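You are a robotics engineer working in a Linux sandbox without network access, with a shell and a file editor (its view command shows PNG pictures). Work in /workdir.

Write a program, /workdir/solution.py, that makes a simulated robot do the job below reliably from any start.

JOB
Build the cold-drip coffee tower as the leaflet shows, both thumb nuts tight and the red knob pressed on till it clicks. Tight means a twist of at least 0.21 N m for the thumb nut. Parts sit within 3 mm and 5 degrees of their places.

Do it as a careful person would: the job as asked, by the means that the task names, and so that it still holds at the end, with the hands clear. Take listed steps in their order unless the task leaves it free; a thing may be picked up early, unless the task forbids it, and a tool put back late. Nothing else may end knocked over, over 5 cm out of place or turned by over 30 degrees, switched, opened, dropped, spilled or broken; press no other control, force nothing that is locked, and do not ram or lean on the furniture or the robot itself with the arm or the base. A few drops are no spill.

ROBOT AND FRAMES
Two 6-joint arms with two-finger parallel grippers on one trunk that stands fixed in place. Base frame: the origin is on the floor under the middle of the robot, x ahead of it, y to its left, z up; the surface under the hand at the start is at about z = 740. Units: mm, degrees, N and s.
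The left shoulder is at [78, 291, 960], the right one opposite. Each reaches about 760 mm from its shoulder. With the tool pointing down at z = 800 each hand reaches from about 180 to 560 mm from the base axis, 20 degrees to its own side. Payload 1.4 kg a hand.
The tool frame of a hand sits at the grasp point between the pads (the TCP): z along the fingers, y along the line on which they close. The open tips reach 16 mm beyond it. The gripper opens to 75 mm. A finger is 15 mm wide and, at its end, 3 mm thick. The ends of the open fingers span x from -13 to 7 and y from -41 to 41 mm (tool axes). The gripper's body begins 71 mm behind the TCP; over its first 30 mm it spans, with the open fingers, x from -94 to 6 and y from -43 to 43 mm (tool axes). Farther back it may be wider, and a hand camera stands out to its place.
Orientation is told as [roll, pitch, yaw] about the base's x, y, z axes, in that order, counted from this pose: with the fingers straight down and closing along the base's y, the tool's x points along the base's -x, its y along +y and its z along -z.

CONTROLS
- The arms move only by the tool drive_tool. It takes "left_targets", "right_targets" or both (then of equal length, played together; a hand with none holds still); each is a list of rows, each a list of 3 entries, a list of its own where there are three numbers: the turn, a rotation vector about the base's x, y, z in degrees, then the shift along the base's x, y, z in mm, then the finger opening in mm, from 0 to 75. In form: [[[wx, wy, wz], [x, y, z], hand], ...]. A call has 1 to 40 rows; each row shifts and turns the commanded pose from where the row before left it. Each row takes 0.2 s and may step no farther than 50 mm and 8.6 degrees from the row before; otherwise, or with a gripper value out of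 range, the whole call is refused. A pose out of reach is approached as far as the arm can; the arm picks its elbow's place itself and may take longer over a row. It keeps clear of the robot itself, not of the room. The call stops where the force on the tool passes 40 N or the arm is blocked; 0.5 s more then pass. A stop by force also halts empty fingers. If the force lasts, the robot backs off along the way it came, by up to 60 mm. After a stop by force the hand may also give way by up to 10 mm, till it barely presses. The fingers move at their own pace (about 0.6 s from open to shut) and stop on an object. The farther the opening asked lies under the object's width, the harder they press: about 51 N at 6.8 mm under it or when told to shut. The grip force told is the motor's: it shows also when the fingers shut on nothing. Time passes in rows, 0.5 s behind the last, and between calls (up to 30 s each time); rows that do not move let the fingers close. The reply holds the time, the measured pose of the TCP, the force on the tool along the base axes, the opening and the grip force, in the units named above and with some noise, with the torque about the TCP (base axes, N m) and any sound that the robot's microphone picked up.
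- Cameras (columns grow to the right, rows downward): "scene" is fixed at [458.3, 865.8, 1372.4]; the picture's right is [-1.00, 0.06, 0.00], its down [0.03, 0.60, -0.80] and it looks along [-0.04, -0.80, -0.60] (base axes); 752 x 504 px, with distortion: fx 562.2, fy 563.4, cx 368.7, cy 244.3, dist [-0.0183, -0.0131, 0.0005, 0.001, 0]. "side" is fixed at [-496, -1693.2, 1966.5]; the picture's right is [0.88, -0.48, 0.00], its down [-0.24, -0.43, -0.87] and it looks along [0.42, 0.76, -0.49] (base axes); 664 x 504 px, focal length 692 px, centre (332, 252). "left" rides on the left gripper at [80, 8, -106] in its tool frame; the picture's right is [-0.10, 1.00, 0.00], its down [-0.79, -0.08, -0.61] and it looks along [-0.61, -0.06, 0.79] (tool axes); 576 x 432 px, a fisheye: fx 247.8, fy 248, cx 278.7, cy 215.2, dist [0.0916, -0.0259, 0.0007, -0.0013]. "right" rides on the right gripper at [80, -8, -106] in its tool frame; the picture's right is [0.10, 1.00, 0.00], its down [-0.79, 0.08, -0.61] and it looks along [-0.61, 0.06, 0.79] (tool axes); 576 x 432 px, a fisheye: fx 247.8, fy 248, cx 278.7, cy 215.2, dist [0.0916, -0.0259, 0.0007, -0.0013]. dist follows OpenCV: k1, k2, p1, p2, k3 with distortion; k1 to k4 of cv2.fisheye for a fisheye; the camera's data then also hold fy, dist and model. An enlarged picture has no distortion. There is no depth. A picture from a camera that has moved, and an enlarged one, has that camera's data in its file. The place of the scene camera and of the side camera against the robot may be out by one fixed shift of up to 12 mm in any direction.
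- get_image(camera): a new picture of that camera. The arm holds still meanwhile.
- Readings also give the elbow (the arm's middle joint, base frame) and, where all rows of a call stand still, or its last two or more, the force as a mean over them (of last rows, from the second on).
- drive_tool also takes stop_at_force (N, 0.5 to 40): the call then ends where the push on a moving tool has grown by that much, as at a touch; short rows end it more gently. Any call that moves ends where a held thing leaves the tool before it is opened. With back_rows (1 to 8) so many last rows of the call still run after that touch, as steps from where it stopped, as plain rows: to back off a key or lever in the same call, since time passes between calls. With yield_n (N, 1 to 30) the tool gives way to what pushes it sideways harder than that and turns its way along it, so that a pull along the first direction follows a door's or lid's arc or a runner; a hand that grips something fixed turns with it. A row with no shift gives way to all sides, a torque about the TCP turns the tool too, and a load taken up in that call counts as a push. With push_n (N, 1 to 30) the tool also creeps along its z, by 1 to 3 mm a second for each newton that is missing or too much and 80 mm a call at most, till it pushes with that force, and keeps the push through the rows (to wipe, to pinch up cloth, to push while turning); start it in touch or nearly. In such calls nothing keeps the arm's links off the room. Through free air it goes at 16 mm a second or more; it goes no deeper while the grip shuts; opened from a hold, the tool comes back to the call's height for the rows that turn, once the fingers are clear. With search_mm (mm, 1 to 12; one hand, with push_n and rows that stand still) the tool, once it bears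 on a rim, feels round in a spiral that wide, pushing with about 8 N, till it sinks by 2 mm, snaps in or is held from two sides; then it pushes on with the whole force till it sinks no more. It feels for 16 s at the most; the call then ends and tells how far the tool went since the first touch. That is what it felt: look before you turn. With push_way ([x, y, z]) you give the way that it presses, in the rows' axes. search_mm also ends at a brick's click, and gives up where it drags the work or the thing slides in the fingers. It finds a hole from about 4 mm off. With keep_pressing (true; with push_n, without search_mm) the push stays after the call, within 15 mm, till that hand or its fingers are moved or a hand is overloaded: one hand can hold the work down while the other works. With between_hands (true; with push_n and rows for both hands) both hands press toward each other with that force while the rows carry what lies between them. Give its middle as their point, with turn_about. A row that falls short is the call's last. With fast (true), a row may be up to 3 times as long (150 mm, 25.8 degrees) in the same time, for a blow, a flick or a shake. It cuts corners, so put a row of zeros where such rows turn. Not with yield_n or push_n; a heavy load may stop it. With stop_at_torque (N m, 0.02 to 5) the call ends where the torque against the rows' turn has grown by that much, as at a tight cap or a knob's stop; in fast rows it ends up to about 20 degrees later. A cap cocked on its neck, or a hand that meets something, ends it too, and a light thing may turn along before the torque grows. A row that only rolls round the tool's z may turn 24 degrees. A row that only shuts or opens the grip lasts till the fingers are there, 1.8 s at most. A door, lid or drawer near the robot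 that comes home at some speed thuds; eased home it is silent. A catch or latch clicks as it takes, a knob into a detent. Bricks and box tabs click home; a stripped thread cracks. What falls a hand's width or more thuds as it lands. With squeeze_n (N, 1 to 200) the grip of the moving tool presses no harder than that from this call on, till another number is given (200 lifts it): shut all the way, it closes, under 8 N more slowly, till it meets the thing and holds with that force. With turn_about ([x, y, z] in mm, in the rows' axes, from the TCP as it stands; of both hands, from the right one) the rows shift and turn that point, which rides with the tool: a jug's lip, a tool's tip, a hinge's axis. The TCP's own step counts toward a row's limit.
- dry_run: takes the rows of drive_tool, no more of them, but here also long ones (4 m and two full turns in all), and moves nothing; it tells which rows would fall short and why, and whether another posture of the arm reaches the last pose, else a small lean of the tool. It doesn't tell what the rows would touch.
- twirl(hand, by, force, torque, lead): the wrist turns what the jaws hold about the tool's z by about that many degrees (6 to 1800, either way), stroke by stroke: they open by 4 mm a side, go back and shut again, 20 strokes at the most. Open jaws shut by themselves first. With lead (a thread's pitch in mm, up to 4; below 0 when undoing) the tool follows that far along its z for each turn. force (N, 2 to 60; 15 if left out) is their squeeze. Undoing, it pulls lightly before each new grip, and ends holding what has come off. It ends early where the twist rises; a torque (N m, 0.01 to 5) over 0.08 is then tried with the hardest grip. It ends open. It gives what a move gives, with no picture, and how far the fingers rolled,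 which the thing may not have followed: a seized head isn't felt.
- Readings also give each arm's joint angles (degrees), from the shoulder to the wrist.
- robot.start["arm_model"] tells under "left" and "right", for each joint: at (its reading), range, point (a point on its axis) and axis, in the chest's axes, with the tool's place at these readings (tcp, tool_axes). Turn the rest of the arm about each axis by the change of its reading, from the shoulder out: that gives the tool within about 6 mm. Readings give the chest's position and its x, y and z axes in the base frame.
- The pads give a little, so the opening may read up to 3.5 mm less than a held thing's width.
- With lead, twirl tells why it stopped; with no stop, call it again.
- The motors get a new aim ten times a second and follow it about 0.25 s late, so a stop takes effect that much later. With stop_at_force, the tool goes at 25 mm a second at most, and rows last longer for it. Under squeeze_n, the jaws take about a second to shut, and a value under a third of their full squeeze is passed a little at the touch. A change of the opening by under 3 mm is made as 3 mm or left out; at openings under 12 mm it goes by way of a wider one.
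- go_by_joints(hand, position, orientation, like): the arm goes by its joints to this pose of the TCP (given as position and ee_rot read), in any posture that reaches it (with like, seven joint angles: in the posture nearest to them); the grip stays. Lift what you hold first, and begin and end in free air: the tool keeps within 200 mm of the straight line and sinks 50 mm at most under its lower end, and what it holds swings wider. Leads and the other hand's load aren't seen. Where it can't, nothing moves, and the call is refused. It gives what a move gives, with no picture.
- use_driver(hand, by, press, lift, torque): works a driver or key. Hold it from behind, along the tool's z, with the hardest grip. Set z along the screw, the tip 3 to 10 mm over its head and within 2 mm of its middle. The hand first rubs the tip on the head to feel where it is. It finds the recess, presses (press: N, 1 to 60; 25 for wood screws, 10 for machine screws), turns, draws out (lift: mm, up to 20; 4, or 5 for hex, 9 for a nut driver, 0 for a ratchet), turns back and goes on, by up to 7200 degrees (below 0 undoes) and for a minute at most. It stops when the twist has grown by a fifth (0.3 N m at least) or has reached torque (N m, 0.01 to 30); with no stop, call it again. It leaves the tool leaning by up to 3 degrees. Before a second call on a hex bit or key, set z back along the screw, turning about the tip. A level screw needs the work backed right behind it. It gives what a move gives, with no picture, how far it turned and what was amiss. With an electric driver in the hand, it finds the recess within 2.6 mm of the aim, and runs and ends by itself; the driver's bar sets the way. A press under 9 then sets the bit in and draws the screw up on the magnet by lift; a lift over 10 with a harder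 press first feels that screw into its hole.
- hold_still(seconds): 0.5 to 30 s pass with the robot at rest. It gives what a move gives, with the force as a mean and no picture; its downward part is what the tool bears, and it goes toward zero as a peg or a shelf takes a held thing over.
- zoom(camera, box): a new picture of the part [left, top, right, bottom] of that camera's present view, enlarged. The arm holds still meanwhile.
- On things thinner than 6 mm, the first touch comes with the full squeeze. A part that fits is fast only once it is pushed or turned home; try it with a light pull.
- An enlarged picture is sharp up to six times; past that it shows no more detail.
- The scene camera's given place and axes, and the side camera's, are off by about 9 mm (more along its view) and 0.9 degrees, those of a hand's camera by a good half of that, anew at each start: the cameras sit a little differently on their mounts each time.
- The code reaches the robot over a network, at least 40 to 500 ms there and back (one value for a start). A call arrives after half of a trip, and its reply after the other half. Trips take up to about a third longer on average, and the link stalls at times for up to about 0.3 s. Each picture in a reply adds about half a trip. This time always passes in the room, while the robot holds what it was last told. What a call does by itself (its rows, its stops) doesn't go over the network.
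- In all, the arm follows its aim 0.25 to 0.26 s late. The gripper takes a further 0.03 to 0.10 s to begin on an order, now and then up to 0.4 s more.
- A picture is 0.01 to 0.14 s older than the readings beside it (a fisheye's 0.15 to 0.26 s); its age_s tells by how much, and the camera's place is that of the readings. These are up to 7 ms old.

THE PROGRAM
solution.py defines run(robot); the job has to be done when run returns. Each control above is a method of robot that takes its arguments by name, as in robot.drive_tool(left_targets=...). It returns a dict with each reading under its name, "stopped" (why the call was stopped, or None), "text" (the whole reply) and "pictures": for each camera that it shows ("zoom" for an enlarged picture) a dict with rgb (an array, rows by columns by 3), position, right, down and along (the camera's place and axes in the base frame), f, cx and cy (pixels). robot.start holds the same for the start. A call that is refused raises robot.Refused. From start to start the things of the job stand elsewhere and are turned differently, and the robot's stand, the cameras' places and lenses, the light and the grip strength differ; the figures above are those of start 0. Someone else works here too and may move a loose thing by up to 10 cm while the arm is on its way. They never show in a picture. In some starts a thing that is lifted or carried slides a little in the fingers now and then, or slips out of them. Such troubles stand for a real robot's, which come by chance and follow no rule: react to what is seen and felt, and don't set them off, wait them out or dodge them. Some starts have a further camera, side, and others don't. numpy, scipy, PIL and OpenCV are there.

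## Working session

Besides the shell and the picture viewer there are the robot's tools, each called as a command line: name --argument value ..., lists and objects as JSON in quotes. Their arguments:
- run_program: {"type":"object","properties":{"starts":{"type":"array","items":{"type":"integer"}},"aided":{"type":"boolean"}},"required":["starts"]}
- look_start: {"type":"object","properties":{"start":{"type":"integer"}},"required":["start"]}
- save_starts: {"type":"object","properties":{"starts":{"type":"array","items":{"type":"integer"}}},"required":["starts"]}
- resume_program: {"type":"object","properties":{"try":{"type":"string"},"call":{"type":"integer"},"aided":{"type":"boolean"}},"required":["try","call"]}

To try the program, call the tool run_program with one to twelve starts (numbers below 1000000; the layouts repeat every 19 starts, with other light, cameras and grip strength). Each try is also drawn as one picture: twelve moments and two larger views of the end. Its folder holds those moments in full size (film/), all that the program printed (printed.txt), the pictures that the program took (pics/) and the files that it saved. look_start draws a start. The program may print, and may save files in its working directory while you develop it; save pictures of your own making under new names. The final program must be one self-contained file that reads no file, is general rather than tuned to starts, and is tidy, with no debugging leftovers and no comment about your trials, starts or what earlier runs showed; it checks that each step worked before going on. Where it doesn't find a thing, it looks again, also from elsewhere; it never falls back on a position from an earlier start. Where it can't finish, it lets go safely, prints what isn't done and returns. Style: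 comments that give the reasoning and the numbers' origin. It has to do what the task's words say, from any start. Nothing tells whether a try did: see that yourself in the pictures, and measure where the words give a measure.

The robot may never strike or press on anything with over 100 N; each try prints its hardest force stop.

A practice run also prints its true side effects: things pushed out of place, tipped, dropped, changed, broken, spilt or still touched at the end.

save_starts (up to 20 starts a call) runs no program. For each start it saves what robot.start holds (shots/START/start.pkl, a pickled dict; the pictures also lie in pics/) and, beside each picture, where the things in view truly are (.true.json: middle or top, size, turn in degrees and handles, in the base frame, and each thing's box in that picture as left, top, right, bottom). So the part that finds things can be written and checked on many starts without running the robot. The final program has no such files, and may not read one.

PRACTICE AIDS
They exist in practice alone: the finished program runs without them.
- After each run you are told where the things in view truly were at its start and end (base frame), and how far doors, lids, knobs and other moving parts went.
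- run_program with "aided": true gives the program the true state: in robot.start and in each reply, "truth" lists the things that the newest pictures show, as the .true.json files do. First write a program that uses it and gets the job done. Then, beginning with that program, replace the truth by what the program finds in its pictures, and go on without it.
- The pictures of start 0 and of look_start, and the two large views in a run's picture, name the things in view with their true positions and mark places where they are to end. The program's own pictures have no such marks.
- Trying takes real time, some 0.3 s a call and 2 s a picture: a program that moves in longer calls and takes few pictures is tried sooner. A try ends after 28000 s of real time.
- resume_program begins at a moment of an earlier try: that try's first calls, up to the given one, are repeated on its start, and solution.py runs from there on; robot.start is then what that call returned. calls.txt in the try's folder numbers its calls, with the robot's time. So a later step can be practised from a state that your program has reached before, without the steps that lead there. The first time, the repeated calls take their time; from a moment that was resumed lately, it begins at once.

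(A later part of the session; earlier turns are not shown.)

```bash
cd /workdir && cat dev/src/70_plan.py dev/src/72_looking.py
```

```text
# ---------------------------------------------------------------------------
# Choosing arm and grip
# ---------------------------------------------------------------------------

class Grip(collections.namedtuple("Grip", "tilt tip pad width offset turn", defaults=((0, 0), None))):
    """A way to hold a standing part between level jaws.

    The fingertips are tip mm over its foot and the pad point (tool axes) is on its axis, or
    offset from it along and across the heading. A turn ties the heading to the part's own.
    """

    def tool(self, part, heading):
        R = attitude(heading, self.tilt)
        place = part[:3, 3] + rot((0, 0, heading)) @ (*self.offset, 0) - R @ self.pad
        place[2] = part[2, 3] + self.tip - min(R[2] @ (6, 0, 16), R[2] @ (-5, 0, 16))
        return pose(place, R)

    def lifted(self, T, height):
        """The tool pose T, so much higher. A hand that leans back rises along its fingers, away from the robot."""
        return shifted(T, height * T[:3, 2] / T[2, 2]) if self.tilt < 0 else raised(T, height)

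    def headings(self, part):
        if self.turn is None:
            return np.arange(-135, 136, 15)
        return wrapped(yaw_of(part) + self.turn + np.array([0, 180]))


def grips(tilts, *rest):
    return [Grip(tilt, *rest) for tilt in tilts]


# Grips in order of preference. Tilting the hand lengthens its reach, and the camera under it sets
# the limit. A long spacer needs 65 degrees for the hand to pass beside the rod; at 25 the hand just
# fits between the rods over a shelf; a nut is turned about the upright hand's axis.
TIPS, PADS = (1.5, 0, 12), (-3, 0, 3)       # pad points for flat parts and for tall ones
GRIPS = {
    "long": grips((68, 74), 73, PADS, 18),
    "short": grips((45, 35, 55, 25, 68), 45, PADS, 18),
    "carafe": grips((25, 15), 60, PADS, 56),
    "cup": grips((45, 55, 35), 44, PADS, 56),
    "reservoir": grips((45, 55, 35, 25), 52, PADS, 56),
    "mesh": grips((24, 32), 19, TIPS, 13),
    "disc": grips((35, 42), 8.5, TIPS, 56),
    "collar": grips((30, 40, 15), 8.5, TIPS, 56),
    "lid": grips((32, 42), 8.5, TIPS, 56),
    "valve": grips((45, 55, 35), 77, (-1, 0, 7), 8),
    "knob": grips((25, 35, 42), 3, TIPS, 24),
    "nut": grips((0,), 4.5, (0, 0, 12), 28),
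    "shelf": grips((25,), 2.5, TIPS, 56, (0, 0), 0),
}
# Further grips that only serve to bring a part within reach: flat ones for far parts, and ones that
# lean back for parts close to the robot. A shelf can also be held between its middle hole and one end.
ANY_TILT = (20, 5, 42, 48, -10, -22)
FETCH = {
    "long": grips((50, 35, 20), 73, PADS, 18),
    "carafe": grips((40, 55, 65, 0, -15), 55, PADS, 56),
    "cup": grips((20, 5, 65, -15), 44, PADS, 56),
    "reservoir": grips((10, 65, -15), 52, PADS, 56),
    "mesh": grips((45, 10, 55, -10, -22), 19, TIPS, 13),
    "disc": grips(ANY_TILT, 8.5, TIPS, 56),
    "collar": grips(ANY_TILT, 8.5, TIPS, 56),
    "lid": grips(ANY_TILT, 8.5, TIPS, 56),
    "knob": grips(ANY_TILT, 3, TIPS, 24),
    "nut": grips(ANY_TILT, 4.5, TIPS, 28),
    "shelf": grips(ANY_TILT, 2.5, TIPS, 56, (0, 0), 0) + grips((42,), 2.5, TIPS, 56, (-40, 0), 0)
    + [Grip(tilt, 2.5, TIPS, 62, (0, side * 49), 90) for tilt in ANY_TILT for side in (1, -1)],
}


def usual_grips(body):
    return GRIPS[body.kind] + FETCH.get(body.kind, [])


def fallen_grips(body):
    """Grips across the waist of a part that lies or stands on its head, with the fingertips 7 mm past its middle."""
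    waist, lean = body.shape.waist, lean_of(body.pose())
    middle = carry(body.shape.resting(lean), (0, 0, waist.middle))[2]
    return grips((*ANY_TILT, 32), max(middle - 7, 1), TIPS, 2 * waist.radius, (0, 0), None if lean > 160 else 0)


Plan = collections.namedtuple("Plan", "score arm grip take give")       # take and give are headings
STANDOFF = 65       # mm along its fingers from which one hand closes in on the other


def gaping(grip):
    """The opening with which to come down over a part: 9 mm a side, where the gripper has as much."""
    return min(OPEN, grip.width + 18)


def stance(room, grip, part, rise, opening, headings=None):
    """The best heading from which to hold a part at this pose and on its way up by rise, with its score.

    Gaps count up to 14 mm. The lowest pose is rated 4 mm up, as the fingertips are meant to come that
    close to what the part stands on. The highest needs 7 mm, as the hand gets there before it has looked.
    Postures near a joint's limit or with a bent wrist count less.
    """
    arm, options = room.arm, []
    heights = np.linspace(4, rise, int(rise / 35) + 2)
    for heading in headings or grip.headings(part):
        poses = [grip.lifted(grip.tool(part, heading), height) for height in heights]
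        angles = np.array([arm.solve(T) for T in (poses[0], poses[-1])])
        leeway = min(map(arm.leeway, angles))
        if leeway > 2:
            ease = -30 / leeway - np.abs(angles[:, 4]).max() / 25 - np.abs(angles[:, 5]).max() / 90
            options.append((ease, heading, poses))
    best = (-np.inf, None)
    for ease, heading, poses in sorted(options, key=lambda option: -option[0]):
        if ease + 14 < best[0]:
            break
        gaps = []
        for T in poses:
            gaps.append(min(room.clearance(T, opening), 14))
            if gaps[-1] < (7 if T is poses[-1] else 0.5):
                break
        else:
            best = max(best, (ease + (np.mean(gaps) + min(gaps)) / 2, heading))
    return best


def lift_of(body, grip):
    """How far over its grip the hand waits, and lifts the part: the fingertips clear its top by 25 mm."""
    top = 2 * (body.middle() - body.footing()[:3, 3])[2] if body.fallen() else body.shape.height
    return max(top - grip.tip, 10) + 25


class Planner:
    """Rates the ways to take one part from pose to pose, with the other arm thought out of the way."""

    def __init__(self, cell, body):
        self.cell, self.body, self.known = cell, body, {}
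        self.rooms = [Room(arm, [body], alone=True) for arm in cell.arms]

    def stance(self, room, grip, part, rise):
        key = (room.arm.side, grip, part.tobytes(), rise)
            opening = grip.width + 6 if rise else gaping(grip)
            self.known[key] = stance(room, grip, part, rise or lift_of(self.body, grip), opening)

    def best(self, start, goal, rise=None):
        """The best plan, or None. A rise is given for a place on the tower, and limits the grips."""
        plans, choice = [], GRIPS[self.body.kind] if rise else usual_grips(self.body)
        for room, (rank, grip) in itertools.product(self.rooms, enumerate(choice)):
            taking, take = self.stance(room, grip, start, None)
            if take is not None:
                giving, give = self.stance(room, grip, goal, rise)
                if give is not None:
                    crossing = max(0, -room.arm.sign * start[1, 3], -room.arm.sign * goal[1, 3]) / 100
                    plans.append(Plan(taking + giving - 0.3 * rank - crossing, room.arm, grip, take, give))
        return max(plans, key=lambda plan: plan.score, default=None)


def second_holds(grip, in_hand, body):
    """How the other hand can take a part that is held so: as score, grip and its tool pose in the part's axes."""
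    holds, own = [], hand_balls(grip.width, 6)
    for (rank, other), spin in itertools.product(enumerate(usual_grips(body)), range(0, 360, 15)):
        hold = other.tool(np.eye(4), spin)
        T, gaps = in_hand @ hold, [8]
        # The other hand comes in open, and this one leaves open, each along its own fingers.
        for coming, leaving in ((0, 0), (12, 0), (30, 0), (0, 1), (0, 12), (0, 30)):
            between_hands = inverse(T @ pose((0, 0, -coming))) @ pose((0, 0, -leaving))
            balls = carry_balls(between_hands, hand_balls(grip.width + 8, 6) if leaving else own)
            gaps.append(hand_gap(other.width if leaving else gaping(other), balls))
            if gaps[-1] < 2:
                break
        else:
            holds.append((min(gaps) - 0.2 * rank, other, hold))
    return sorted(holds, key=lambda each: -each[0])[:25]


def meeting(giver):
    """A low place over free ground for both hands to meet: the giver's tool pose, the taker's grip and its hold."""
    cell, body, taker = giver.cell, giver.held, giver.cell.other(giver)
    holds, options = second_holds(giver.grip, body.relative(), body), []
    for _ in range(500):
        x, y, z, heading, tilt, roll = cell.chance.uniform((380, -150, 850, -110, 10, -110), (540, 150, 1020, 0, 110, 110))
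        T = pose((x, y, z), attitude(giver.sign * heading, tilt) @ rot((0, 0, roll)))
        leeway = giver.leeway(giver.solve(T))
        if leeway > 10 and tower_gap(cell.site, T[:2, 3]) > 40:
            for score, grip, hold in holds:
                least = min(leeway, taker.leeway(taker.chain.angles(T @ body.relative() @ hold)[0]))
                if least > 12:
                    options.append((score - 60 / least - z / 60, T, grip, hold))
    for _, T, grip, hold in sorted(options, key=lambda option: -option[0])[:300]:
        taking = T @ body.relative() @ hold
        rooms = [Room(arm, [body], alone=True) for arm in (giver, taker)]
        rooms[0].balls = np.vstack([rooms[0].balls, taker.chain.balls(taker.chain.angles(taking)[0])])
        if all(room.rate([at, at @ pose((0, 0, -STANDOFF))]) > 15 for room, at in zip(rooms, (T, taking))):
            return T, grip, hold
    raise Trouble(f"the hands find no way to pass the {body.kind}")


def tower_gap(site, points):
    """How far points of the table lie outside the ground that the tower and the low hands round it need."""
    return slab_distance((190, 150), site, points + (20, 0))


def free_spots(cell, body, near, avoid):
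    """Poses on the top with room for the body and the fingers round it, roomy ones by the point near first.

    None is on the tower's ground, or within 20 mm of the base at a pose in avoid.
    """
    grid = np.stack(np.meshgrid(np.arange(240, 581, 20.0), np.arange(-460, 461, 20.0)), axis=-1).reshape(-1, 2)
    others = [other for other in cell.things() if other is not body and other.parent is None and other.kind != "leaflet"]
    spots = []
    for yaw in (90, 60, 120, 30, 150, 0) if body.shape.slab else (0,):
        points = grid[:, None] + carry(upright(0, 0, yaw), body.shape.balls[:, :3])[:, :2]
        room = np.min([other.distance(points).min(axis=1) for other in others], axis=0)
        free = (room > 14) & (tower_gap(cell.site, points) > 10).all(axis=1) & cell.on_top(points, 20).all(axis=1)
        for T in avoid:
            free &= (slab_distance(SHAPES["base"].slab, T, points) > 20).all(axis=1)
        cost = np.linalg.norm((grid - near) / (1, 1.5), axis=1) - 3 * np.minimum(room, 45)
        spots += [(cost[i], upright(*grid[i], yaw)) for i in np.flatnonzero(free)]
    return [T for _, T in sorted(spots, key=lambda spot: spot[0])]


def fetch_plan(planner, avoid, finish):
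    """A plan and a goal to bring the body to a free spot; finish, if given, has to find a plan from there."""
    start, rated = planner.body.pose(), []
    near = (420, 0 if finish else np.clip(start[1, 3], -200, 200))
    for order, goal in enumerate(free_spots(planner.cell, planner.body, near, avoid)[:300]):
        onward = finish(goal) if finish else Plan(0, *[None] * 4)
        plan = onward and planner.best(start, goal)
        if plan:
            rated.append((plan.score + onward.score - 0.1 * order, plan, goal))
            if len(rated) == 8:
                break
    return max(rated, key=lambda each: each[0], default=(0, None, None))[1:]


def base_way(cell):
    """Poses that take the base to its site, turning it early or late so as to meet the fewest parts.

    Returns them, and the parts that have to give way first.
    """
    start, options = cell.bodies["base"].pose(), []
    turn = wrapped(yaw_of(cell.site) - yaw_of(start), 180)
    share = np.linspace(0, 1, int(max(gap(start, cell.site)[0] / 8, abs(turn) / 3)) + 2)
    for first, last in ((0, 1), (0.4, 1), (0, 0.6), (0.8, 1)):
        way = [upright(*(start + s * (cell.site - start))[:2, 3],
                       yaw_of(start) + turn * np.clip((s - first) / (last - first), 0, 1)) for s in share]
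        cost, parts = 0, []
        for body in cell.things():
            if body.parent is None and body.kind != "base":
                points = carry(body.pose(), np.linspace((0, -210, 0), (0, 210, 0)) if body.kind == "leaflet"
                               else body.shape.balls[:, :3])[:, :2]
                gaps = [slab_distance(SHAPES["base"].slab, T, points).min() for T in way]
                shortfall = min(14, gaps[0] - 1) - min(gaps)
                if body.kind in ("leaflet", "rack"):
                    cost += max(shortfall, 0)
                elif shortfall > 0 or tower_gap(cell.site, points).min() <= 0:
                    cost, parts = cost + 1, parts + [body]
        options.append((cost, way, parts))
    return min(options, key=lambda option: option[0])[1:]


def rod_holds(cell, way):
    """Per arm, the tool poses that hold one of the base's rods all along its way, or None.

    The base is too heavy for one hand and would swivel in it. The rods are held above its centre
    of gravity, and they turn between the pads, so each hand may keep to its own best heading.
    """
    base, options = cell.bodies["base"], []
    checks = [*range(0, len(way) - 1, 4), len(way) - 1]
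    for arm in cell.arms:
        x = ROD * arm.sign * np.sign(way[-1][1, 0])
        rods, room = [T @ pose((x, 0, 0)) for T in way], Room(arm, [base], alone=True)
        others, rated = room.balls, []
        for tilt, first, last in itertools.product((60, 45, 75), (0, -25, 25), (0, -20, 20)):
            poses = [Grip(tilt, 180, PADS, 8).tool(rod, arm.bearing(rod[:3, 3]) + bend)
                     for rod, bend in zip(rods, np.linspace(first, last, len(rods)))]
            gaps = [25]
            for i in checks:
                balls = base.balls(way[i])
                room.balls = np.vstack([others, balls[np.abs(base.shape.balls[:, 0] - x) > 1]])
                gaps.append(room.rate([poses[i]], 30))
                if gaps[-1] < 5:
                    break
            else:
                rated.append((min(gaps) - (abs(first) + abs(last) + abs(tilt - 60)) / 10, poses))
        options.append(sorted(rated, key=lambda each: -each[0]))
    left, right = cell.arms
    for (_, lefts), (_, rights) in sorted(itertools.product(*options), key=lambda pair: -pair[0][0] - pair[1][0]):
        if all(ball_gap(left.balls(lefts[i], 30), right.balls(rights[i], 30)) > 5 for i in checks):
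            return {left: lefts, right: rights}
    return None
# ---------------------------------------------------------------------------
# Getting about, and looking
# ---------------------------------------------------------------------------

def park(arm):
    """Take the arm high up on its own side."""
    for margin in (18, 8):
        for x, y, z in ((290, 400, 1040), (260, 450, 1050), (380, 420, 1060), (300, 300, 1100)):
            place = np.array([x, arm.sign * y, z])
            T = pose(place, attitude(arm.bearing(place), 30))
            if gap(arm.pose(), T)[0] < 30 or (Room(arm).rate([T]) > 15 and arm.cell.travel(arm, T, margin)):
                return


def bring(arm, T, *later):
    """Take the arm to T, slowly if the way is narrow. The other arm makes way for that, and for the later poses."""
    other = arm.cell.other(arm)
    if min(ball_gap(arm.balls(each), other.balls()) for each in (T, *later)) < 15:
        park(other)
    if not arm.cell.travel(arm, T):
        park(other)
        if not any(arm.cell.travel(arm, T, margin) for margin in (18, 10, 5)):
            raise Trouble(f"the {arm.side} arm finds no way")


def watch(arm, points, busy=(), first=None, distances=(210, 280, 360), dips=(12, 28, 45)):
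    """Take the arm to where its camera has a clear view of the points. Returns whether it got there.

    The other hand will pass through the busy poses. A camera tells little along its line of sight,
    so if a first one looks from a given place, this one should look across that line.
    """
    cell, target = arm.cell, points.mean(axis=0)
    worker, room = cell.other(arm), Room(arm)
    room.balls = np.vstack([room.balls] + [worker.balls(T) for T in busy])
    poses = [arm.vantage(target, arm.bearing(target) + turn, dip, distance)
             for turn in range(-60, 61, 15) for dip in dips for distance in distances]
    here, options = arm.pose(), []
    for T in [here] * bool(busy) + poses:
        camera = T @ arm.camera.relative()
        eye, angles = camera[:3, 3], arm.solve(T)
        # The fingers fill the view from 30 degrees off the tool's z on.
        local = (target - eye) @ T[:3, :3]
        if arm.leeway(angles) > 6 and -0.5 < local[0] / local[2] < 0.1 and abs(local[1]) < 0.4 * local[2]:
            across = 0 if first is None else np.sqrt(1.001 - (unit((target - first)[:2]) @ unit((target - eye)[:2])) ** 2)
            score = 5 * across - np.linalg.norm(target - eye) / 70 - abs(angles[4]) / 60 + 0.7 * (T is here)
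            options.append((score + 10 * (1 - cell.hidden(points, eye, arm, fingers=False).mean()), T))
    options = (T for _, T in sorted(options, key=lambda option: -option[0]) if room.clearance(T) > 14)
    options = list(itertools.islice(options, 4))
    return any(T is here or cell.travel(arm, T, margin) for margin in (18, 9) for T in options)


def look(cell, points, **ranges):
    """An enlarged view of the points by the nearer hand, or else by the other; None if neither gets one."""
    for arm in sorted(cell.arms, key=lambda arm: -arm.sign * points[:, 1].mean()):
        park(cell.other(arm))
        if watch(arm, points, **ranges):
            return cell.closeup(arm, points)
    return None


def confirm(arm, body, doubt=3):
    """Measure afresh a thing that the hand is close to. Returns False if it is not about there."""
    doubts = [functools.partial(body.root().doubt, shift, shift / 2) for shift in (doubt, 10)]
    return arm.cell.remeasure(arm.cell.closeup(arm, body.bounds(15)), body, doubts, 0.55)


def measure_held(view, body, doubt):
    """Measure a held part. Carrying lets it slide in the fingers by some millimetres and degrees at times."""
    doubts = [functools.partial(body.doubt_grip, shift, 1.5 * shift) for shift in (doubt, 5, 10)]
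    return body.parent.cell.remeasure(view, body, doubts, 0.42)


def grounds(cell, body, view, centre, reach, pitch):
    """A grid of the points round the centre on which the body could rest in sight: on the top, or on a slab."""
    line = np.arange(-reach, reach + 1, pitch)
    grid = centre[:2] + np.stack(np.meshgrid(line, line), axis=-1).reshape(-1, 2)
    others = [other for other in cell.things() if other is not body and other.kind != "leaflet"]
    free = cell.on_top(grid, -5) & np.all([other.distance(grid) > 0 for other in others if not other.shape.slab], axis=0)
    layers = [(free, TABLE)] + [(free & (other.distance(grid) == 0), other.pose()[2, 3] + other.shape.slab[2])
                                for other in others if other.shape.slab]
    points = np.vstack([np.pad(grid[mask], ((0, 0), (0, 1)), constant_values=z) for mask, z in layers])
    camera, tops = view.camera.pose(), points + (0, 0, min(body.shape.height, 2 * body.shape.radius) - 1)
    shown = view.lens.shows(carry(inverse(camera), points), 12)
    return points[shown & ~cell.hidden(tops, camera[:3, 3], view.camera.parent, body)]


def blank_known(cell, view):
    """Wipe from the view the edges within 4 mm of those of the known things, which could pass for a lost one."""
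    for body in cell.things():
        T = inverse(view.camera.pose()) @ body.pose()
        points = body.shape.edges(inverse(T)[:3, 3], 3)[0]
        if body.kind == "leaflet":      # its foot and the frame printed along it
            points = np.vstack([np.linspace((x, -210, 0), (x, 210, 0), 140) for x in (-3, 3, 9)])
        points = carry(T, points)
        for point in points[view.lens.shows(points)]:
            radius = int(4 * view.lens.focal[0] / np.linalg.norm(point))
            cv2.circle(view.field, view.lens.pixels(point).astype(int), radius, (0, 0), -1)


def sightings(cell, body, view, centre, reach, pitch, count=1):
    """For each way in which the body can rest, its few likeliest poses near the centre: as score and pose, best first.

    The score is the agreement of its edges with the picture's, times the likeness of its colour.
    """
    shape, (_, rings, colour, spread) = body.shape, SIGNS[body.kind]
    back, wood, places = inverse(view.camera.pose()), wood_tint(view), grounds(cell, body, view, centre, reach, pitch)
    if wood is None or len(places) == 0:
        return []
    origins, tints = carry(back, places).astype(np.float32)[:, None], tint(view.image) - wood
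    blur = 0.7 * pitch * view.lens.focal[0] / np.linalg.norm(carry(back, centre))
    marks = np.vstack([ring(*each, count=8) for each in rings])

    def drawn(T, points):
        return view.lens.pixels(origins + (carry(T, points) @ back[:3, :3].T).astype(np.float32))

    def rate(T):
        seen = back @ shifted(T, (*centre[:2], TABLE))
        points, ways = shape.edges(inverse(seen)[:3, 3], 3 + shape.extent / 10)
        scores = np.maximum(view.agreement(drawn(T, points), view.draw(seen, points, ways)[1], blur), 0).mean(axis=1)
        # Light falls differently on a fallen part, so its colour may stray farther than the signs allow.
        scores *= likeness(sample(tints, drawn(T, marks)).mean(axis=1), colour, 1.5 * np.array(spread))
        if body.kind == "valve":        # only its black tip tells which way round it lies
            foot, top = sample(tints, drawn(T, [(0, 0, 6), (0, 0, 92)]))[..., 0].T
            scores *= 1 + np.clip(top - foot, -0.3, 0.3)
        return scores

    found = []
    for lean in shape.leans:
        span = 180 if shape.slab or body.kind in ("long", "short") else 360
        yaws = np.arange(0, span, min(100 * pitch / shape.extent, 15)) if lean % 180 or shape.slab else (0,)
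        poses = [upright(0, 0, yaw, 0) @ shape.resting(lean) for yaw in yaws]
        scores = np.array([rate(T) for T in poses])
        for _ in range(count):
            turn, place = np.unravel_index(scores.argmax(), scores.shape)
            found.append((scores[turn, place], shifted(poses[turn], places[place])))
            scores[:, np.linalg.norm((places - places[place])[:, :2], axis=1) < 30] = 0
    return sorted(found, key=lambda each: -each[0])


def suppose(body, T, shift):
    """Put the body at a sighting. One that has fallen may lie against something."""
    body.put(None, T, np.zeros(6))
    body.doubt(shift, *((2 * shift, 1.5, 4) if body.fallen() else (shift, 0.3, 0.3)))


def examine(cell, body, T):
    """Look at a sighting from close by and from two sides, and put the body there if it fits both views."""
    suppose(body, T, 3)
    centre, points, views, poses, eye = body.middle(), body.bounds(25), [], [], None
    for _ in range(2):
        view = look(cell, points, first=eye, distances=(230, 280, 340), dips=(32, 45))
        if view:
            eye = view.camera.pose()[:3, 3]
            poses += [T for score, T in sightings(cell, body, view, centre, 30, 1.5) if score > 0.12]
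            views.append(view)
    checkpoint(cell, 'examine', (body, views, centre))  # dev

    def rating(T):
        """Of two poses that both fit, the one that explains more edges is the true one."""
        suppose(body, T, 2.5)
        fits = [cell.compare(view, body) for view in views]
        log('examine', body.name, T[:3, 3], round(lean_of(T)), [fit and (round(fit.quality, 2), fit.count, round(fit.share, 1), round(fit.surprise, 1)) for fit in fits])
        if all(fit and fit.share > 0.4 and fit.surprise < 4 for fit in fits):
            return sum(fit.count * (fit.quality - 0.6) for fit in fits)
        return 0

    reads = {arm: arm.read for arm in cell.arms}
    best, T = max(((rating(T), T) for T in poses), key=lambda each: each[0], default=(0, T))
    suppose(body, T, 2.5)
    seen = best > 0 and all(cell.measure(view, body, least=0.55) for view in views)
    cell.recall(reads)
    if not seen:
        body.lose()
    return seen


def seek(cell, body):
    """Look for a lost thing round its last known place, from two sides, and then all over the top.

    Clear sightings are examined at once, and faint ones when nothing better has turned up.
    """
    last, pending, tried = body.pose()[:2, 3], [], []
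    spots = [np.array([x, y]) for x in (290, 480, 650) for y in (-490, -300, -100, 100, 300, 490)]
    spots = sorted((spot for spot in spots if cell.on_top(spot, -90)), key=lambda spot: np.linalg.norm(spot - last))
    for count, spot in enumerate([last, last, *spots]):
        centre = np.r_[spot, TABLE + body.shape.height / 2]
        view = look(cell, ring(140, 0) + centre, distances=(330, 400), dips=(45, 55) if count % 2 else (60, 70))
        checkpoint(cell, 'seek', (body, view, centre))  # dev
        if view:
            blank_known(cell, view)
            pending = sorted(pending + sightings(cell, body, view, centre, 130, 3, 2), key=lambda each: -each[0])
        least = 0.12 if count in (1, len(spots) + 1) else 0.22
        for score, T in pending[:4 * (count + 1)]:
            middle = carry(T, (0, 0, body.shape.height / 2))
            if score > least and all(np.linalg.norm((middle - place)[:2]) > 22 for place in tried):
                log('sighting', body.name, T[:3, 3], round(lean_of(T)), round(score, 2))
                tried.append(middle)
                if examine(cell, body, T):
                    log('found', body.name, body.middle(), round(lean_of(body.pose())))
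                    return
    raise Trouble(f"the {body.kind} is not to be found")
```

```bash
cd /workdir && cat dev/src/75_hands.py
```

```text
# ---------------------------------------------------------------------------
# Taking and setting down
# ---------------------------------------------------------------------------

SQUEEZE = 40    # N; ample for parts of 100 g at most
HARDEST = 200   # lifts the limit on the squeeze
GUARD = 14      # N; a careful move ends at this push, which is just over the joints' friction


def grasp(arm, body, grip, hold, way):
    """Close in on a part and grip it. hold is the tool's pose in the part's axes, and way leads there from the hand."""
    def off(distance):
        return shifted(body.pose() @ hold, -distance * unit(way))

    def give_up(reason):
        arm.jaws(gaping(grip))
        arm.trust()
        arm.go(start)
        if not isinstance(body.parent, Arm):
            body.lose()
        raise Trouble(reason)

    start, planned = arm.pose(), body.pose()
    arm.jaws(gaping(grip))
    if not confirm(arm, body):
        give_up(f"the {body.kind} is not where it was")
    if gap(planned, body.pose())[0] > 20:
        raise Trouble(f"the {body.kind} has been moved")
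    arm.settle(off(np.linalg.norm(way)), within=3)
    arm.trust()
    if arm.go(off(8), stop_at_force=GUARD)["stopped"] or not confirm(arm, body, 1):
        give_up(f"the fingers did not get round the {body.kind}")
    arm.settle(off(8))
    for _ in range(3):
        miss = off(0)[:3, 3] - arm.pose()[:3, 3]
        log('take miss', miss)
        if np.linalg.norm(miss) < 1.2:
            break
        arm.nudge(miss)
    slip = twist_between(arm.pose(), off(0))
    arm.grip = grip
    arm.jaws(0, squeeze_n=SQUEEZE)
    log('closed', arm.width, slip)
    if not arm.holds():
        give_up(f"the fingers did not close well on the {body.kind}")
    # The jaws centre the part and square it, so only the error in the plane of the pads remains.
    arm.held = body
    body.put(arm, nudged(np.eye(4), slip * (1, 0, 1, 0, 1, 0)) @ inverse(hold), [0.25, 0.25, 0.25, 0.4, 0.4, 0.4])
    body.doubt_grip(1, 1.5)


def take(arm, body, grip, heading):
    """Grip a part from above and lift it clear."""
    T, lift = grip.tool(body.footing(), heading), lift_of(body, grip)
    hold = inverse(body.pose()) @ T
    bring(arm, grip.lifted(T, lift), T)
    grasp(arm, body, grip, hold, (T - grip.lifted(T, lift))[:3, 3])
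    arm.trust()
    arm.go(grip.lifted(arm.pose(), lift), step=10)


def check_grip(arm):
    """Measure how the carried part now lies in the fingers."""
    if not measure_held(arm.cell.closeup(arm, arm.held.bounds(15)), arm.held, 3):
        raise Trouble(f"the {arm.held.kind} is not as it should be in the fingers")


def release(arm, parent, rest, sigma, rise):
    """Open by a little, leave the part at this rest, and lift the hand off the way it came down."""
    body, arm.held = arm.held, None
    arm.jaws(min(OPEN, arm.grip.width + (4 if body.kind == "carafe" else 7)))      # the rods leave little room
    body.put(parent, rest, sigma)
    arm.trust()
    arm.go(arm.grip.lifted(arm.pose(), rise), step=10, rest=0)


def set_down(arm, goal, heading):
    """Stand the held part on the table."""
    body, lift = arm.held, lift_of(arm.held, arm.grip)

    def over(height):
        return arm.grip.lifted(arm.placing(goal, heading), height)

    bring(arm, over(lift), over(0))
    measure_held(arm.cell.closeup(arm, body.bounds(15)), body, 3)
    arm.settle(over(lift), within=3)
    arm.trust()
    if not arm.go(over(8), step=12, stop_at_force=GUARD)["stopped"]:
        arm.settle(over(8))
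        arm.nudge((0, 0, -11), stop_at_force=6)
    log('set down at', body.pose()[:3, 3], lean_of(body.pose()))
    T = body.pose()
    release(arm, None, upright(*T[:2, 3], yaw_of(T)), ON_TABLE * 2, lift)
    if not confirm(arm, body):
        body.lose()
        raise Trouble(f"the {body.kind} does not stand where it was put")


def put_aside(arm):
    """Stand the held part on a free spot, where it can be gripped afresh."""
    body, grip = arm.held, arm.grip
    room = Room(arm, [body], alone=True)
    for goal in free_spots(arm.cell, body, (420, arm.sign * 120), ()):
        heading = stance(room, grip, goal, lift_of(body, grip), gaping(grip))[1]
        if heading is not None:
            return set_down(arm, goal, heading)
    raise Trouble(f"there is no room to put the {body.kind} down")


def hand_over(giver):
    """Pass the held part to the other hand, which takes it by a usual grip."""
    cell, body, taker = giver.cell, giver.held, giver.cell.other(giver)
    T, grip, hold = meeting(giver)
    log('meeting', T[:3, 3], giver.solve(T), grip, taker.solve(T @ body.relative() @ hold))
    bring(giver, T)
    check_grip(giver)
    taker.jaws(gaping(grip))
    taking = body.pose() @ hold
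    if not any(cell.travel(taker, taking @ pose((0, 0, -STANDOFF)), margin) for margin in (18, 8)):
        raise Trouble(f"the {taker.side} arm finds no way")
    grasp(taker, body, grip, hold, STANDOFF * taking[:3, 2])
    giver.held = None
    giver.jaws(min(OPEN, giver.grip.width + 8))
    giver.trust()
    giver.go(giver.pose() @ pose((0, 0, -STANDOFF)), step=8)
    check_grip(taker)


def pick_up(cell, body):
    """Take a fallen part as it lies, so that the other hand can then take it the right way up."""
    options, footing = [], body.footing()
    for arm, grip in itertools.product(cell.arms, fallen_grips(body)):
        room = Room(arm, [body], alone=True)
        for heading in grip.headings(footing):
            score, _ = stance(room, grip, footing, lift_of(body, grip), gaping(grip), [heading])
            options += [(score, arm, grip, heading)] * bool(np.isfinite(score))
    for _, arm, grip, heading in sorted(options, key=lambda option: -option[0]):
        if second_holds(grip, inverse(grip.tool(footing, heading)) @ body.pose(), body):
            log('pick up', body.name, arm.side, grip, heading)
            return take(arm, body, grip, heading)
    make_room(cell, body)


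def relocate(cell, body, avoid=(), finish=None):
    """Move a part to a free spot. Returns False if there is no way to."""
    plan, goal = fetch_plan(Planner(cell, body), avoid, finish)
    if plan is None:
        return False
    log('relocate', body.name, body.pose()[:2, 3], goal[:2, 3], yaw_of(goal), plan.score, plan.arm.side, plan[2:])
    take(plan.arm, body, plan.grip, plan.take)
    set_down(plan.arm, goal, plan.give)
    return True


def make_room(cell, body):
    """For a part that no hand can get at: move a loose one from beside it, the nearest that can be moved."""
    points = body.balls()[:, :2]
    loose = [other for other in cell.things() if other.name in STEPS and other.kind != "valve"
             and other is not body and other not in cell.tower() and not other.fallen()]
    gaps = {other: other.distance(points).min() for other in loose}
    if not any(relocate(cell, other) for other in sorted(loose, key=gaps.get) if gaps[other] < 70):
        raise Trouble(f"the {body.kind} is out of reach")


# ---------------------------------------------------------------------------
# Bringing the base to its site
# ---------------------------------------------------------------------------

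def at_site(cell):
    T = cell.bodies["base"].pose()
    return (np.abs(T[:2, 3] - cell.site[:2, 3]) < 12).all() and abs(wrapped(yaw_of(T) - yaw_of(cell.site), 180)) < 6


def skim(cell, holds):
    """Carry the gripped base along these tool poses, 6 mm over the top so that it cannot fall, and stand it down.

    Its weight bends the soft wrists, which would swing the slab by up to 30 mm. So the aims lead
    by what the readings show to be missing, till the top takes the weight again.
    """
    ways, leads = {}, {arm: 0 for arm in cell.arms}
    for arm, poses in holds.items():
        arm.trust()
        offset = arm.angles - arm.solve(poses[0])       # how the grip differs from the plan; it fades on the way
        ways[arm] = np.array([arm.solve(raised(T, 6)) for T in poses]) + np.linspace(offset, 0, len(poses))
    for _ in range(4):
        cell.drive({arm: between(arm.aim, arm.chain.tool(way[0] + leads[arm]), 5, 3) for arm, way in ways.items()})
        leads = {arm: leads[arm] + way[0] - arm.angles for arm, way in ways.items()}
        log('lead', [(twist_between(arm.chain.tool(way[0]), arm.read), arm.force) for arm, way in ways.items()])
    cell.drive({arm: [arm.chain.tool(angles + leads[arm]) for angles in way] for arm, way in ways.items()})
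    log('carried', leads.values(), [twist_between(arm.chain.tool(way[-1]), arm.read) for arm, way in ways.items()])
    cell.drive({arm: arm.line(poses[-1], 3) for arm, poses in holds.items()})
    log('stood', [twist_between(poses[-1], arm.pose()) for arm, poses in holds.items()])


def move_base(cell):
    """Clear the base's way, take it by both rods and carry it to its site."""
    base = cell.bodies["base"]
    while (found := base_way(cell))[1]:
        way, parts = found
        if not any(relocate(cell, body, way) for body in sorted(parts, key=lambda body: -body.shape.height)):
            make_room(cell, parts[0])
    holds = rod_holds(cell, found[0])
    if holds is None:
        raise Trouble("the base is out of reach")

    def both(poses, **options):
        for arm in cell.arms:
            arm.trust()
        return cell.drive({arm: [arm.chain.tool(arm.solve(T)) for T in poses(arm)] for arm in cell.arms}, **options)

    def behind(T):
        """30 mm back from the rod, level."""
        return shifted(T, -30 * unit(T[:3, 2] * (1, 1, 0)))

    def confirm_base(doubt):
        if not any([confirm(arm, base, doubt) for arm in cell.arms]):
            base.lose()
            raise Trouble("the base is not where it was")

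    planned = base.pose()
    for arm in cell.arms:
        arm.opening = 34
        bring(arm, behind(holds[arm][0]))
    confirm_base(3)
    if gap(planned, base.pose())[0] > 15:
        raise Trouble("the base has been moved")
    change = base.pose() @ inverse(planned)
    for _ in range(2):
        both(lambda arm: between(arm.pose(), change @ holds[arm][0], 10, 6))
    for arm in cell.arms:
        cell.measure(cell.closeup(arm, carry(arm.pose(), ring(40, 0))), base)
    change = base.pose() @ inverse(planned)
    for arm in cell.arms:
        arm.settle(change @ holds[arm][0])
        arm.opening = 0
    cell.drive({arm: [arm.aim] for arm in cell.arms}, rest=6, squeeze_n=20)
    log('rods', [arm.width for arm in cell.arms])
    if all(3 < arm.width < 11 for arm in cell.arms):
        skim(cell, holds)
        rods = [carry(arm.pose(), PADS)[:2] for arm in cell.arms]
        x, y = rods[0] - rods[1]
        log('moved', rods, [arm.width for arm in cell.arms])
        base.put(None, upright(*np.mean(rods, axis=0), np.degrees(np.arctan2(y, x))), ON_TABLE * (4, 4, 1, 1, 1, 3))
    for arm in cell.arms:
        arm.opening = 34
    cell.drive({arm: [arm.aim] for arm in cell.arms})
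    both(lambda arm: between(arm.pose(), behind(arm.pose()), 10, 6))
    confirm_base(1)
    if not at_site(cell):
        raise Trouble("the base is not at its site")
```

```bash
cd /workdir && cat dev/src/80_tower.py
```

```text
# ---------------------------------------------------------------------------
# Putting parts on the tower. The fits leave half a millimetre and the chamfers
# catch one more, so each entry is steered by both hands' cameras.
# ---------------------------------------------------------------------------

def measure_tower(cell, view, but=None):
    """Fit the tower as one piece. A poor fit may be the camera's fault, or the tower may have been shoved."""
    if view is None:
        return False
    base = cell.bodies["base"]
    parts = [body for body in cell.tower() if body.kind not in ("base", "mesh") and body is not but]
    shifts = ((base, 0), (view.camera.parent, 4), (base, 4), (base, 15))
    return cell.remeasure(view, base, [functools.partial(who.doubt, mm, mm / 2) for who, mm in shifts], 0.5, parts)


class Fitting:
    """The held part on its way down through its gates."""

    DRIVEN = False      # whether the part needs more than its weight to go home
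    ENTERED = 4         # mm under a gate at which the part is surely in; a rod's tip tapers over 3

    def __init__(self, arm, heading):
        self.arm, self.cell, self.body, self.heading = arm, arm.cell, arm.held, heading
        self.step, self.base = STEPS[self.body.name], arm.cell.bodies["base"]
        self.support = self.cell.bodies[self.step.gates[0][0]]
        self.waiting = self.tool(self.step.gates[0][1] + 20)

    def withdraw(self):
        """Lift the hand straight up, to where it waited over the first gate."""
        arm = self.arm
        arm.trust()
        arm.go(raised(arm.pose(), max(self.waiting[2, 3] - arm.pose()[2, 3], 0)), step=10, stop_at_force=GUARD)

    def axis(self, height):
        """The point, at this height over the table, on the axis of what the part is to go on or in."""
        foot = STEPS[self.support.name].foot if self.support is not self.base else 0
        return carry(self.support.pose(), (self.step.x, 0, height - foot))

    def place(self, height):
        """The part's pose with its foot at this height on the axis."""
        return pose(self.axis(height), self.base.pose()[:3, :3])

    def tool(self, height):
        return self.arm.placing(self.place(height), self.heading)

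    def foot(self):
        return self.body.pose()[:3, 3]

    def height(self):
        return (self.foot() - self.axis(0))[2]

    def frame(self, gate, wide=True):
        """Points round the gate and the part over it. A wide frame takes in both rods, as one alone is ambiguous."""
        radius, top = max(self.body.shape.radius + 8, 35), min(self.body.shape.height + 10, 70)
        rods = carry(self.base.pose(), rectangle(-ROD - 10, ROD + 10, -5, 5, min(gate, ROD_TOP) - 25))
        return np.vstack([ring(radius, z) + self.axis(gate) for z in (-25, 5, top)] + [rods] * wide)

    def inspect(self, gate, doubt=0.7):
        """Measure the part against the tower with both cameras."""
        self.base.doubt(0.6, 0.4)
        seen = False
        for arm in (self.cell.other(self.arm), self.arm):
            view = self.cell.closeup(arm, np.vstack([self.frame(gate, arm is not self.arm), self.body.bounds(5)]))
            if measure_tower(self.cell, view):
                if self.support is not self.base:
                    self.cell.measure(view, self.support, most=4)
                seen |= measure_held(view, self.body, 0 if seen else doubt)
        log('inspect', self.foot() - self.axis(gate), 'lean', round(lean_of(self.body.pose()), 1), 'yaw', wrapped(yaw_of(self.body.pose()) - yaw_of(self.base.pose()), 180).round(1))
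        if not seen:
            raise Trouble(f"the {self.body.kind} is not as it should be in the fingers")

    def centre(self, target):
        """Bring the foot to this point. Each small move ends a little off by chance, so it may take a few."""
        for _ in range(5):
            miss = target - self.foot()
            if np.linalg.norm(miss * (1, 1, 0.3)) < 0.5:
                return
            self.arm.nudge(miss * 0.8, self.foot())
            log('centre', self.foot() - target)

    def square(self, gate):
        """Bring the part upright just over the gate, as the cameras see it. A degree moves a shelf's holes by 1 mm."""
        limit = 0.5 if self.body.shape.slab else 1.3
        for count in range(3):
            distance, angle = gap(self.arm.pose(), self.tool(gate + 4))
            if distance < 4 and angle < limit + 0.3 * count:
                break
            self.arm.settle(self.tool(gate + 4), within=min(limit, 1), tries=2)
            self.inspect(gate)

    def enter(self, gate):
        """Take the foot through a gate. A part that lands on the rim is lifted again, never forced.

        The fits may err the same way each time, so further tries spiral outward, to 1.5 mm.
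        """
        enough = min(self.ENTERED, max(2.2, gate - self.step.foot - 2))
        for count in range(10):
            aside = rot((0, 0, 137 * count)) @ (0.5 * np.sqrt(count), 0, 0)
            self.square(gate)
            self.centre(self.axis(gate + 2) + aside)
            self.arm.nudge(self.axis(gate - enough - 3.5) + aside - self.foot(), self.foot(), stop_at_force=GUARD)
            log('down', self.foot() - self.axis(gate), self.arm.force)
            self.inspect(gate)
            depth = gate - self.height()
            if depth > enough and np.linalg.norm(self.foot() - self.axis(gate - depth)) < 4:
                return
            self.arm.nudge((0, 0, enough + 7), self.foot())
            self.inspect(gate)
        raise Trouble(f"the {self.body.kind} does not go in")

    def lower(self, height):
        """Go on down what guides the part, to this height.

        It has to be upright before it gets deep, or it jams. A jam bends the soft wrist and tips the tower
        well before the force shows it. So the hand goes down in stages, and back again if it lags in one.
        """
        arm = self.arm
        for _ in range(3):
            arm.trust()
            levels = np.linspace(self.height(), height, int(abs(self.height() - height) / 5) + 2)[1:]
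            path = [arm.chain.tool(arm.solve(self.tool(level))) for level in levels]
            path[:1] = between(arm.aim, path[0], 5, 1.5)
            for first in range(0, len(path), 3):
                start = arm.aim
                stopped = self.cell.drive({arm: path[first:first + 3]}, stop_at_force=GUARD)["stopped"]
                log('lowering', self.foot() - self.axis(0), (arm.read - arm.aim)[:3, 3], arm.force)
                if (stopped or (arm.read - arm.aim)[2, 3] > 7) and self.height() > height + 2.5:
                    self.cell.drive({arm: between(arm.aim, start, 5, 6)})
                    raise Trouble(f"the {self.body.kind} sticks on its way down")
            if self.height() < height + 2.5:
                return

    def busy(self):
        """Poses that the working hand will pass through."""
        return [self.tool(height) for height in np.linspace(self.step.foot, self.step.gates[0][1] + 40, 4)]

    def post(self, gate, busy):
        """Send the other hand to watch the gate, or else out of the way."""
        other = self.cell.other(self.arm)
        if not watch(other, self.frame(gate, False), busy, self.arm.camera.pose()[:3, 3]):
            log('no observer')
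            park(other)

    def pass_gates(self):
        for count, (name, gate) in enumerate(self.step.gates):
            if count:
                self.lower(gate + 6)
            self.support = self.cell.bodies[name]
            self.post(gate, self.busy())
            self.inspect(gate, 2 if count else 4)
            if not count and self.has_slid():
                raise Trouble(f"the {self.body.kind} has slid in the fingers")
            self.enter(gate)

    def has_slid(self):
        """Whether the hand is too far off its planned pose to be sure of its room. Round the valve rod there is plenty."""
        distance, angle = gap(self.tool(0), self.arm.grip.tool(self.place(0), self.heading))
        return self.body.kind != "valve" and (distance > 6 or angle > 8)

    def seat(self):
        """Lower the part till it rests."""
        self.lower(self.step.foot + 2)
        for _ in range(3):
            reply = self.arm.nudge((0, 0, self.step.foot - 2 - self.height()), self.foot(), stop_at_force=6)
            log('seated', self.foot() - self.axis(self.step.foot), reply[self.arm.side + '_contact_force'])
            if self.height() < self.step.foot + 0.7:
                break

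    def rest(self):
        """The part's place on its support."""
        return inverse(self.support.pose()) @ pose(self.axis(self.step.foot), self.support.pose()[:3, :3])

    def let_go(self):
        rise = max(self.step.gates[0][1] + 12 - self.step.foot, lift_of(self.body, self.arm.grip))
        self.base.doubt(0.5, 0.3)
        release(self.arm, self.support, self.rest(), np.full(6, 0.3), rise)

    def find(self):
        """Measure the loose part at its place with an open mind, if need be from a second side.

        It counts as lost if it is not about there.
        """
        cell, body, other, eye = self.cell, self.body, self.cell.other(self.arm), None
        self.base.doubt(0.6, 0.4)
        for _ in range(2):
            body.put(self.support, self.rest(), [1.5, 1.5, 3, 3, 3, 1])
            watch(other, body.bounds(5), [self.arm.pose()], eye)
            seen, eye = False, other.camera.pose()[:3, 3]
            for arm in (other, self.arm):
                view = cell.closeup(arm, np.vstack([self.frame(self.step.foot, arm is other), body.bounds(5)]))
                seen |= measure_tower(cell, view, but=body) and cell.measure(view, body, least=0.5) > 0
            log('check', seen, twist_between(self.rest(), body.relative()), np.sqrt(np.diag(cell.belief.cov)[body.slot]))
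            if seen and self.height() > self.step.foot - 3:     # a lower fit has taken the support for the part
                return True
        body.lose()
        return False

    def in_place(self):
        """The task's 3 mm and 5 degrees. What it sits in centres the part, so only height and lean can be wrong."""
        return self.height() < self.step.foot + 3 and lean_of(self.body.pose()) < 5

    def regrip(self):
        """Take hold of the part again where it sits on the tower."""
        arm, body = self.arm, self.body
        T, lift = arm.grip.tool(self.place(self.height()), self.heading), lift_of(body, arm.grip)
        arm.jaws(gaping(arm.grip))
        arm.trust()
        arm.go(raised(T, lift), step=10, stop_at_force=GUARD)
        grasp(arm, body, arm.grip, inverse(body.pose()) @ T, (0, 0, -lift))

    def complete(self):
        """Finish the step, with the part held over its first gate or already on the tower."""
        if self.arm.held:
            self.pass_gates()
        elif self.DRIVEN or not self.in_place():
            self.regrip()
        if self.arm.held:
            self.seat()
            self.let_go()
            if not (self.find() and self.in_place()):
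                raise Trouble(f"the {self.body.kind} does not sit in its place")
        # A seated part has less play than its measurement has error, and that error would bias all later fits.
        self.body.put(self.support, self.rest(), [0.4, 0.4, 0.3, 0.4, 0.4, 0.4])


class Screwing(Fitting):
    """A thumb nut. The strokes are the program's own, as only it knows where the tool's axis truly is."""

    DRIVEN = True
    ENTERED = 2.5
    LEAD = 1.25 / 360   # mm per degree of the M8 thread
    START = 219.5       # the nut drops to this height before its thread takes
    FREE = 1950         # degrees that it surely turns freely, of the 2150 from there to the shelf
    TIGHT = 0.26        # N m; the task's 0.21 and 0.05 for the error of the readings. From 0.3 on the tower may spin.

    def __init__(self, arm, heading):
        super().__init__(arm, heading)
        room = Room(arm, [self.body], alone=True)

        def possible(heading):
            T = self.hand(heading, self.START)
            return arm.leeway(arm.solve(T)) > 1.2 and abs(arm.solve(T)[5]) < 110 and room.clearance(T, 38) > 2

        # A stroke runs clockwise seen from above, over 150 degrees at the most.
        first = last = heading
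        for _ in range(30):
            first += 5 * (first - last < 150 and possible(first + 5))
            last -= 5 * (first - last < 150 and possible(last - 5))
        self.first, self.span = first, max(first - last, 30)
        self.turned, self.drag, self.twists = 0, [0.03], [0, 0]
        log('stroke', first, last)

    def hand(self, heading, height):
        return self.arm.grip.tool(pose(self.axis(height)), heading)

    def sweep(self, start, end, press=0.0, rest=3):
        """Turn the hand about the rod between two points of the stroke. Returns whether nothing stopped it."""
        arm, turns = self.arm, np.linspace(start, end, int(abs(end - start) / 7.5) + 2)
        path = [arm.chain.tool(arm.solve(self.hand(self.first - turn, self.height() - press))) for turn in turns]
        reply = self.cell.drive({arm: between(arm.aim, path[0], 5, 6) + path[1:]}, rest)
        log('sweep', start, end, arm.force, arm.twist, arm.width)
        return not reply["stopped"]

    def go_back(self, end, turned):
        """Open at this point of the stroke, having turned so far; return to its beginning and measure the nut."""
        arm, cell = self.arm, self.cell
        height = max(min(self.height(), self.START) - turned * self.LEAD, self.step.foot)
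        self.turned += turned
        arm.held = None
        arm.jaws(38)
        self.body.put(self.base, pose((self.step.x, 0, height)), [0.2, 0.2, 0.5, 0.3, 0.3, 0.1])
        arm.trust()
        self.sweep(end, 0)
        self.base.doubt(0.6, 0.4)
        for each in (cell.other(arm), arm):
            view = cell.closeup(each, self.frame(ROD_TOP, each is not arm))
            if measure_tower(cell, view):
                cell.measure(view, self.body, least=0.5)
        log('nut at', self.body.relative()[:3, 3], self.turned, yaw_of(self.base.pose()))
        arm.settle(self.hand(self.first, self.height()), tries=2)

    def tight(self):
        """One reading of the twist scatters by 0.03 N m, so the two highest count."""
        return np.mean(sorted(self.twists)[-2:]) >= self.TIGHT

    def stroke(self, squeeze, step, patience):
        """Grip and turn by steps, till the twist has been up for so many of them. Returns whether it was."""
        arm, end, twists = self.arm, 0, [0]
        arm.jaws(0, squeeze_n=squeeze)
        if not arm.holds():
            arm.jaws(38)
            self.body.lose()
            raise Trouble("the nut is not on its rod")
        # A twist that falls again means that the pads slip or the tower spins.
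        while end < self.span and sum(twist > 0.1 for twist in twists) < patience and twists[-1] > max(twists) - 0.1:
            # For a second after a turn, the wrist's own friction still shows in the twist.
            last, end = end, min(end + step, self.span)
            if not self.sweep(last, end, *((2.5, 8) if squeeze == HARDEST else (1, 3))):
                break
            twists.append(arm.twist - np.median(self.drag))
            if twists[-1] < 0.1:
                self.drag.append(arm.twist)
            elif squeeze == HARDEST:
                self.twists.append(twists[-1])
                if self.tight():
                    break
        self.go_back(end, end)
        return max(twists) > 0.1

    def seat(self):
        """Run the nut down and tighten it. On the shelf, its twist grows by 0.017 N m per degree."""
        self.arm.nudge((0, 0, min(self.START - 1 - self.height(), 0)), self.foot(), stop_at_force=6)
        self.post(ROD_TOP, [self.hand(self.first - turn, self.START) for turn in np.linspace(0, self.span, 6)])
        self.go_back(self.first - self.heading, 0)
        while self.turned < 1.6 * self.FREE:
            # Pads that slip on a seated nut soon walk off it, so the steps are short where it may be home.
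            near = self.turned + self.span > self.FREE or self.height() - self.span * self.LEAD < self.step.foot + 1
            if self.stroke(SQUEEZE, 20 if near else self.span, 1) and near:
                break
        for _ in range(5):
            self.stroke(HARDEST, 4, 6)
            log('twist', np.round(sorted(self.twists)[-3:], 2), self.body.relative()[2, 3])
            if self.tight():
                return
        raise Trouble("the nut does not come tight")

    def let_go(self):
        self.arm.trust()
        self.arm.go(raised(self.arm.pose(), 30), step=10, rest=0)


class Pressing(Fitting):
    """The knob. It slides onto the valve rod freely but for the last 2 mm."""

    DRIVEN = True
    MOST = 33   # N; push fits need 30 at the most, and a call stops at 40

    def seat(self):
        arm, cell = self.arm, self.cell
        self.lower(self.step.foot + 3)
        eased, since = raised(arm.aim, -2.5), len(cell.sounds)

        def clicked():
            return any(word in sound for sound in cell.sounds[since:] for word in ("snap", "click"))

        for _ in range(30):
            if clicked() or arm.force[2] > self.MOST:
                break
            # The soft arm turns part of a push aside, which could tip the tower, so it gives way to that.
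            stopped = arm.nudge((*np.clip(0.4 * arm.force[:2], -1.5, 1.5), -2), self.foot(), rest=3)["stopped"]
            log('press', arm.force, self.height())
            if stopped:
                eased = arm.aim
                break
        cell.drive({arm: between(arm.aim, eased, 5, 6)})
        if not clicked():
            raise Trouble("the knob does not click")


def way_onto(cell, name):
    """A step's place on the tower, and how high over it the part has to come in."""
    step = STEPS[name]
    return cell.bodies["base"].pose() @ pose((step.x, 0, step.foot)), step.gates[0][1] + 12 - step.foot


def mount_plan(cell, name):
    """The plan for this step, or None; and a function that plans it from any other start.

    Of two equal parts, the one that is easier to take gets the step's name.
    """
    (goal, rise), options = way_onto(cell, name), []
    for body in cell.things():
        if body.kind == cell.bodies[name].kind and body not in cell.tower():
            planner = Planner(cell, body)
            plan = planner.best(body.pose(), goal, rise)
            options.append((plan.score if plan else -gap(body.pose(), goal)[0], plan, planner))
    _, plan, planner = max(options, key=lambda option: option[0])
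    cell.rename(planner.body, name)
    return plan, lambda start: planner.best(start, goal, rise)


def fetch(cell, name):
    """Get the step's part into a hand that can take it to its place. Returns that arm and its heading there."""
    for arm in cell.arms:
        if arm.held:
            heading = stance(Room(arm, [arm.held], alone=True), arm.grip, *way_onto(cell, name), arm.grip.width + 6)[1]
            if heading is None:
                raise Trouble(f"the {arm.side} arm cannot take the {arm.held.kind} to its place")
            return arm, heading
    for _ in range(4):
        plan, finish = mount_plan(cell, name)
        if plan:
            log('plan', name, round(plan.score, 1), plan.arm.side, plan[2:])
            take(plan.arm, cell.bodies[name], plan.grip, plan.take)
            return plan.arm, plan.give
        if not relocate(cell, cell.bodies[name], finish=finish):
            make_room(cell, cell.bodies[name])
    raise Trouble(f"no arm can take the {cell.bodies[name].kind} to its place")


def mount(cell, name):
    """Put a part in its place. One that slips over the tower may well drop onto its place all the same."""
    arm, heading = fetch(cell, name)
    fitting = {"nut": Screwing, "knob": Pressing}.get(arm.held.kind, Fitting)(arm, heading)
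    bring(arm, fitting.waiting, *fitting.busy())
    for tries_left in (2, 1, 0):
        try:
            return fitting.complete()
        except Trouble as trouble:
            log('TROUBLE fitting', trouble)
            fitting.withdraw()
            if not tries_left or (arm.held and fitting.has_slid()) or (fitting.body.lost and not fitting.find()):
                raise


# ---------------------------------------------------------------------------
# The job
# ---------------------------------------------------------------------------

def free_hands(cell):
    """Stand any held part on the table, the right way up. The valve rod cannot stand, so it stays in the hand."""
    for arm in cell.arms:
        if arm.held and arm.grip not in usual_grips(arm.held):
            hand_over(arm)
    for arm in cell.arms:
        if arm.held and arm.held.kind != "valve":
            put_aside(arm)


def tidy(cell, name):
    """Before a step: find what is lost, right what has fallen, and have the bare base at its site."""
    free_hands(cell)
    for body in cell.bodies.values():
        if body.lost:
            seek(cell, body)
        for _ in range(4):
            if body.fallen() and (body.kind != "valve" or name == "valve"):
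                pick_up(cell, body)
                free_hands(cell)
    if len(cell.tower()) == 1 and not at_site(cell):
        move_base(cell)


def carry_out(cell, name):
    """Do one step. After a mishap, sort things out and begin it again, unless the same one keeps coming back."""
    mishaps = []
    while True:
        checkpoint(cell, name)  # dev
        try:
            tidy(cell, name)
            return mount(cell, name)
        except Trouble as trouble:
            log('TROUBLE', name, trouble)
            mishaps.append(str(trouble))
            if mishaps.count(str(trouble)) == 4 or len(mishaps) == 12 or cell.bodies[name] in cell.tower():
                raise


def clear_away(arm):
    """Take the hand out of the way. A part that it still holds is put aside, or at least lowered till it touches."""
    with contextlib.suppress(Trouble):
        if arm.held:
            put_aside(arm)
    with contextlib.suppress(Trouble):
        if arm.held:
            drop = arm.held.middle()[2] - TABLE
            arm.trust()
            arm.go(raised(arm.pose(), -drop), step=5, stop_at_force=6)
            release(arm, None, arm.held.pose(), ON_TABLE, drop)
        park(arm)


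def run(robot):
    cell, steps = Cell(robot), list(STEPS)
    try:
        survey(cell)
        while steps:
            carry_out(cell, steps[0])
            log('DONE', steps[0])
            steps.pop(0)
    except Trouble as trouble:
        print(f"Stopped: {trouble}. Not done: {', '.join(steps)}.")
    for arm in cell.arms:
        clear_away(arm)
```

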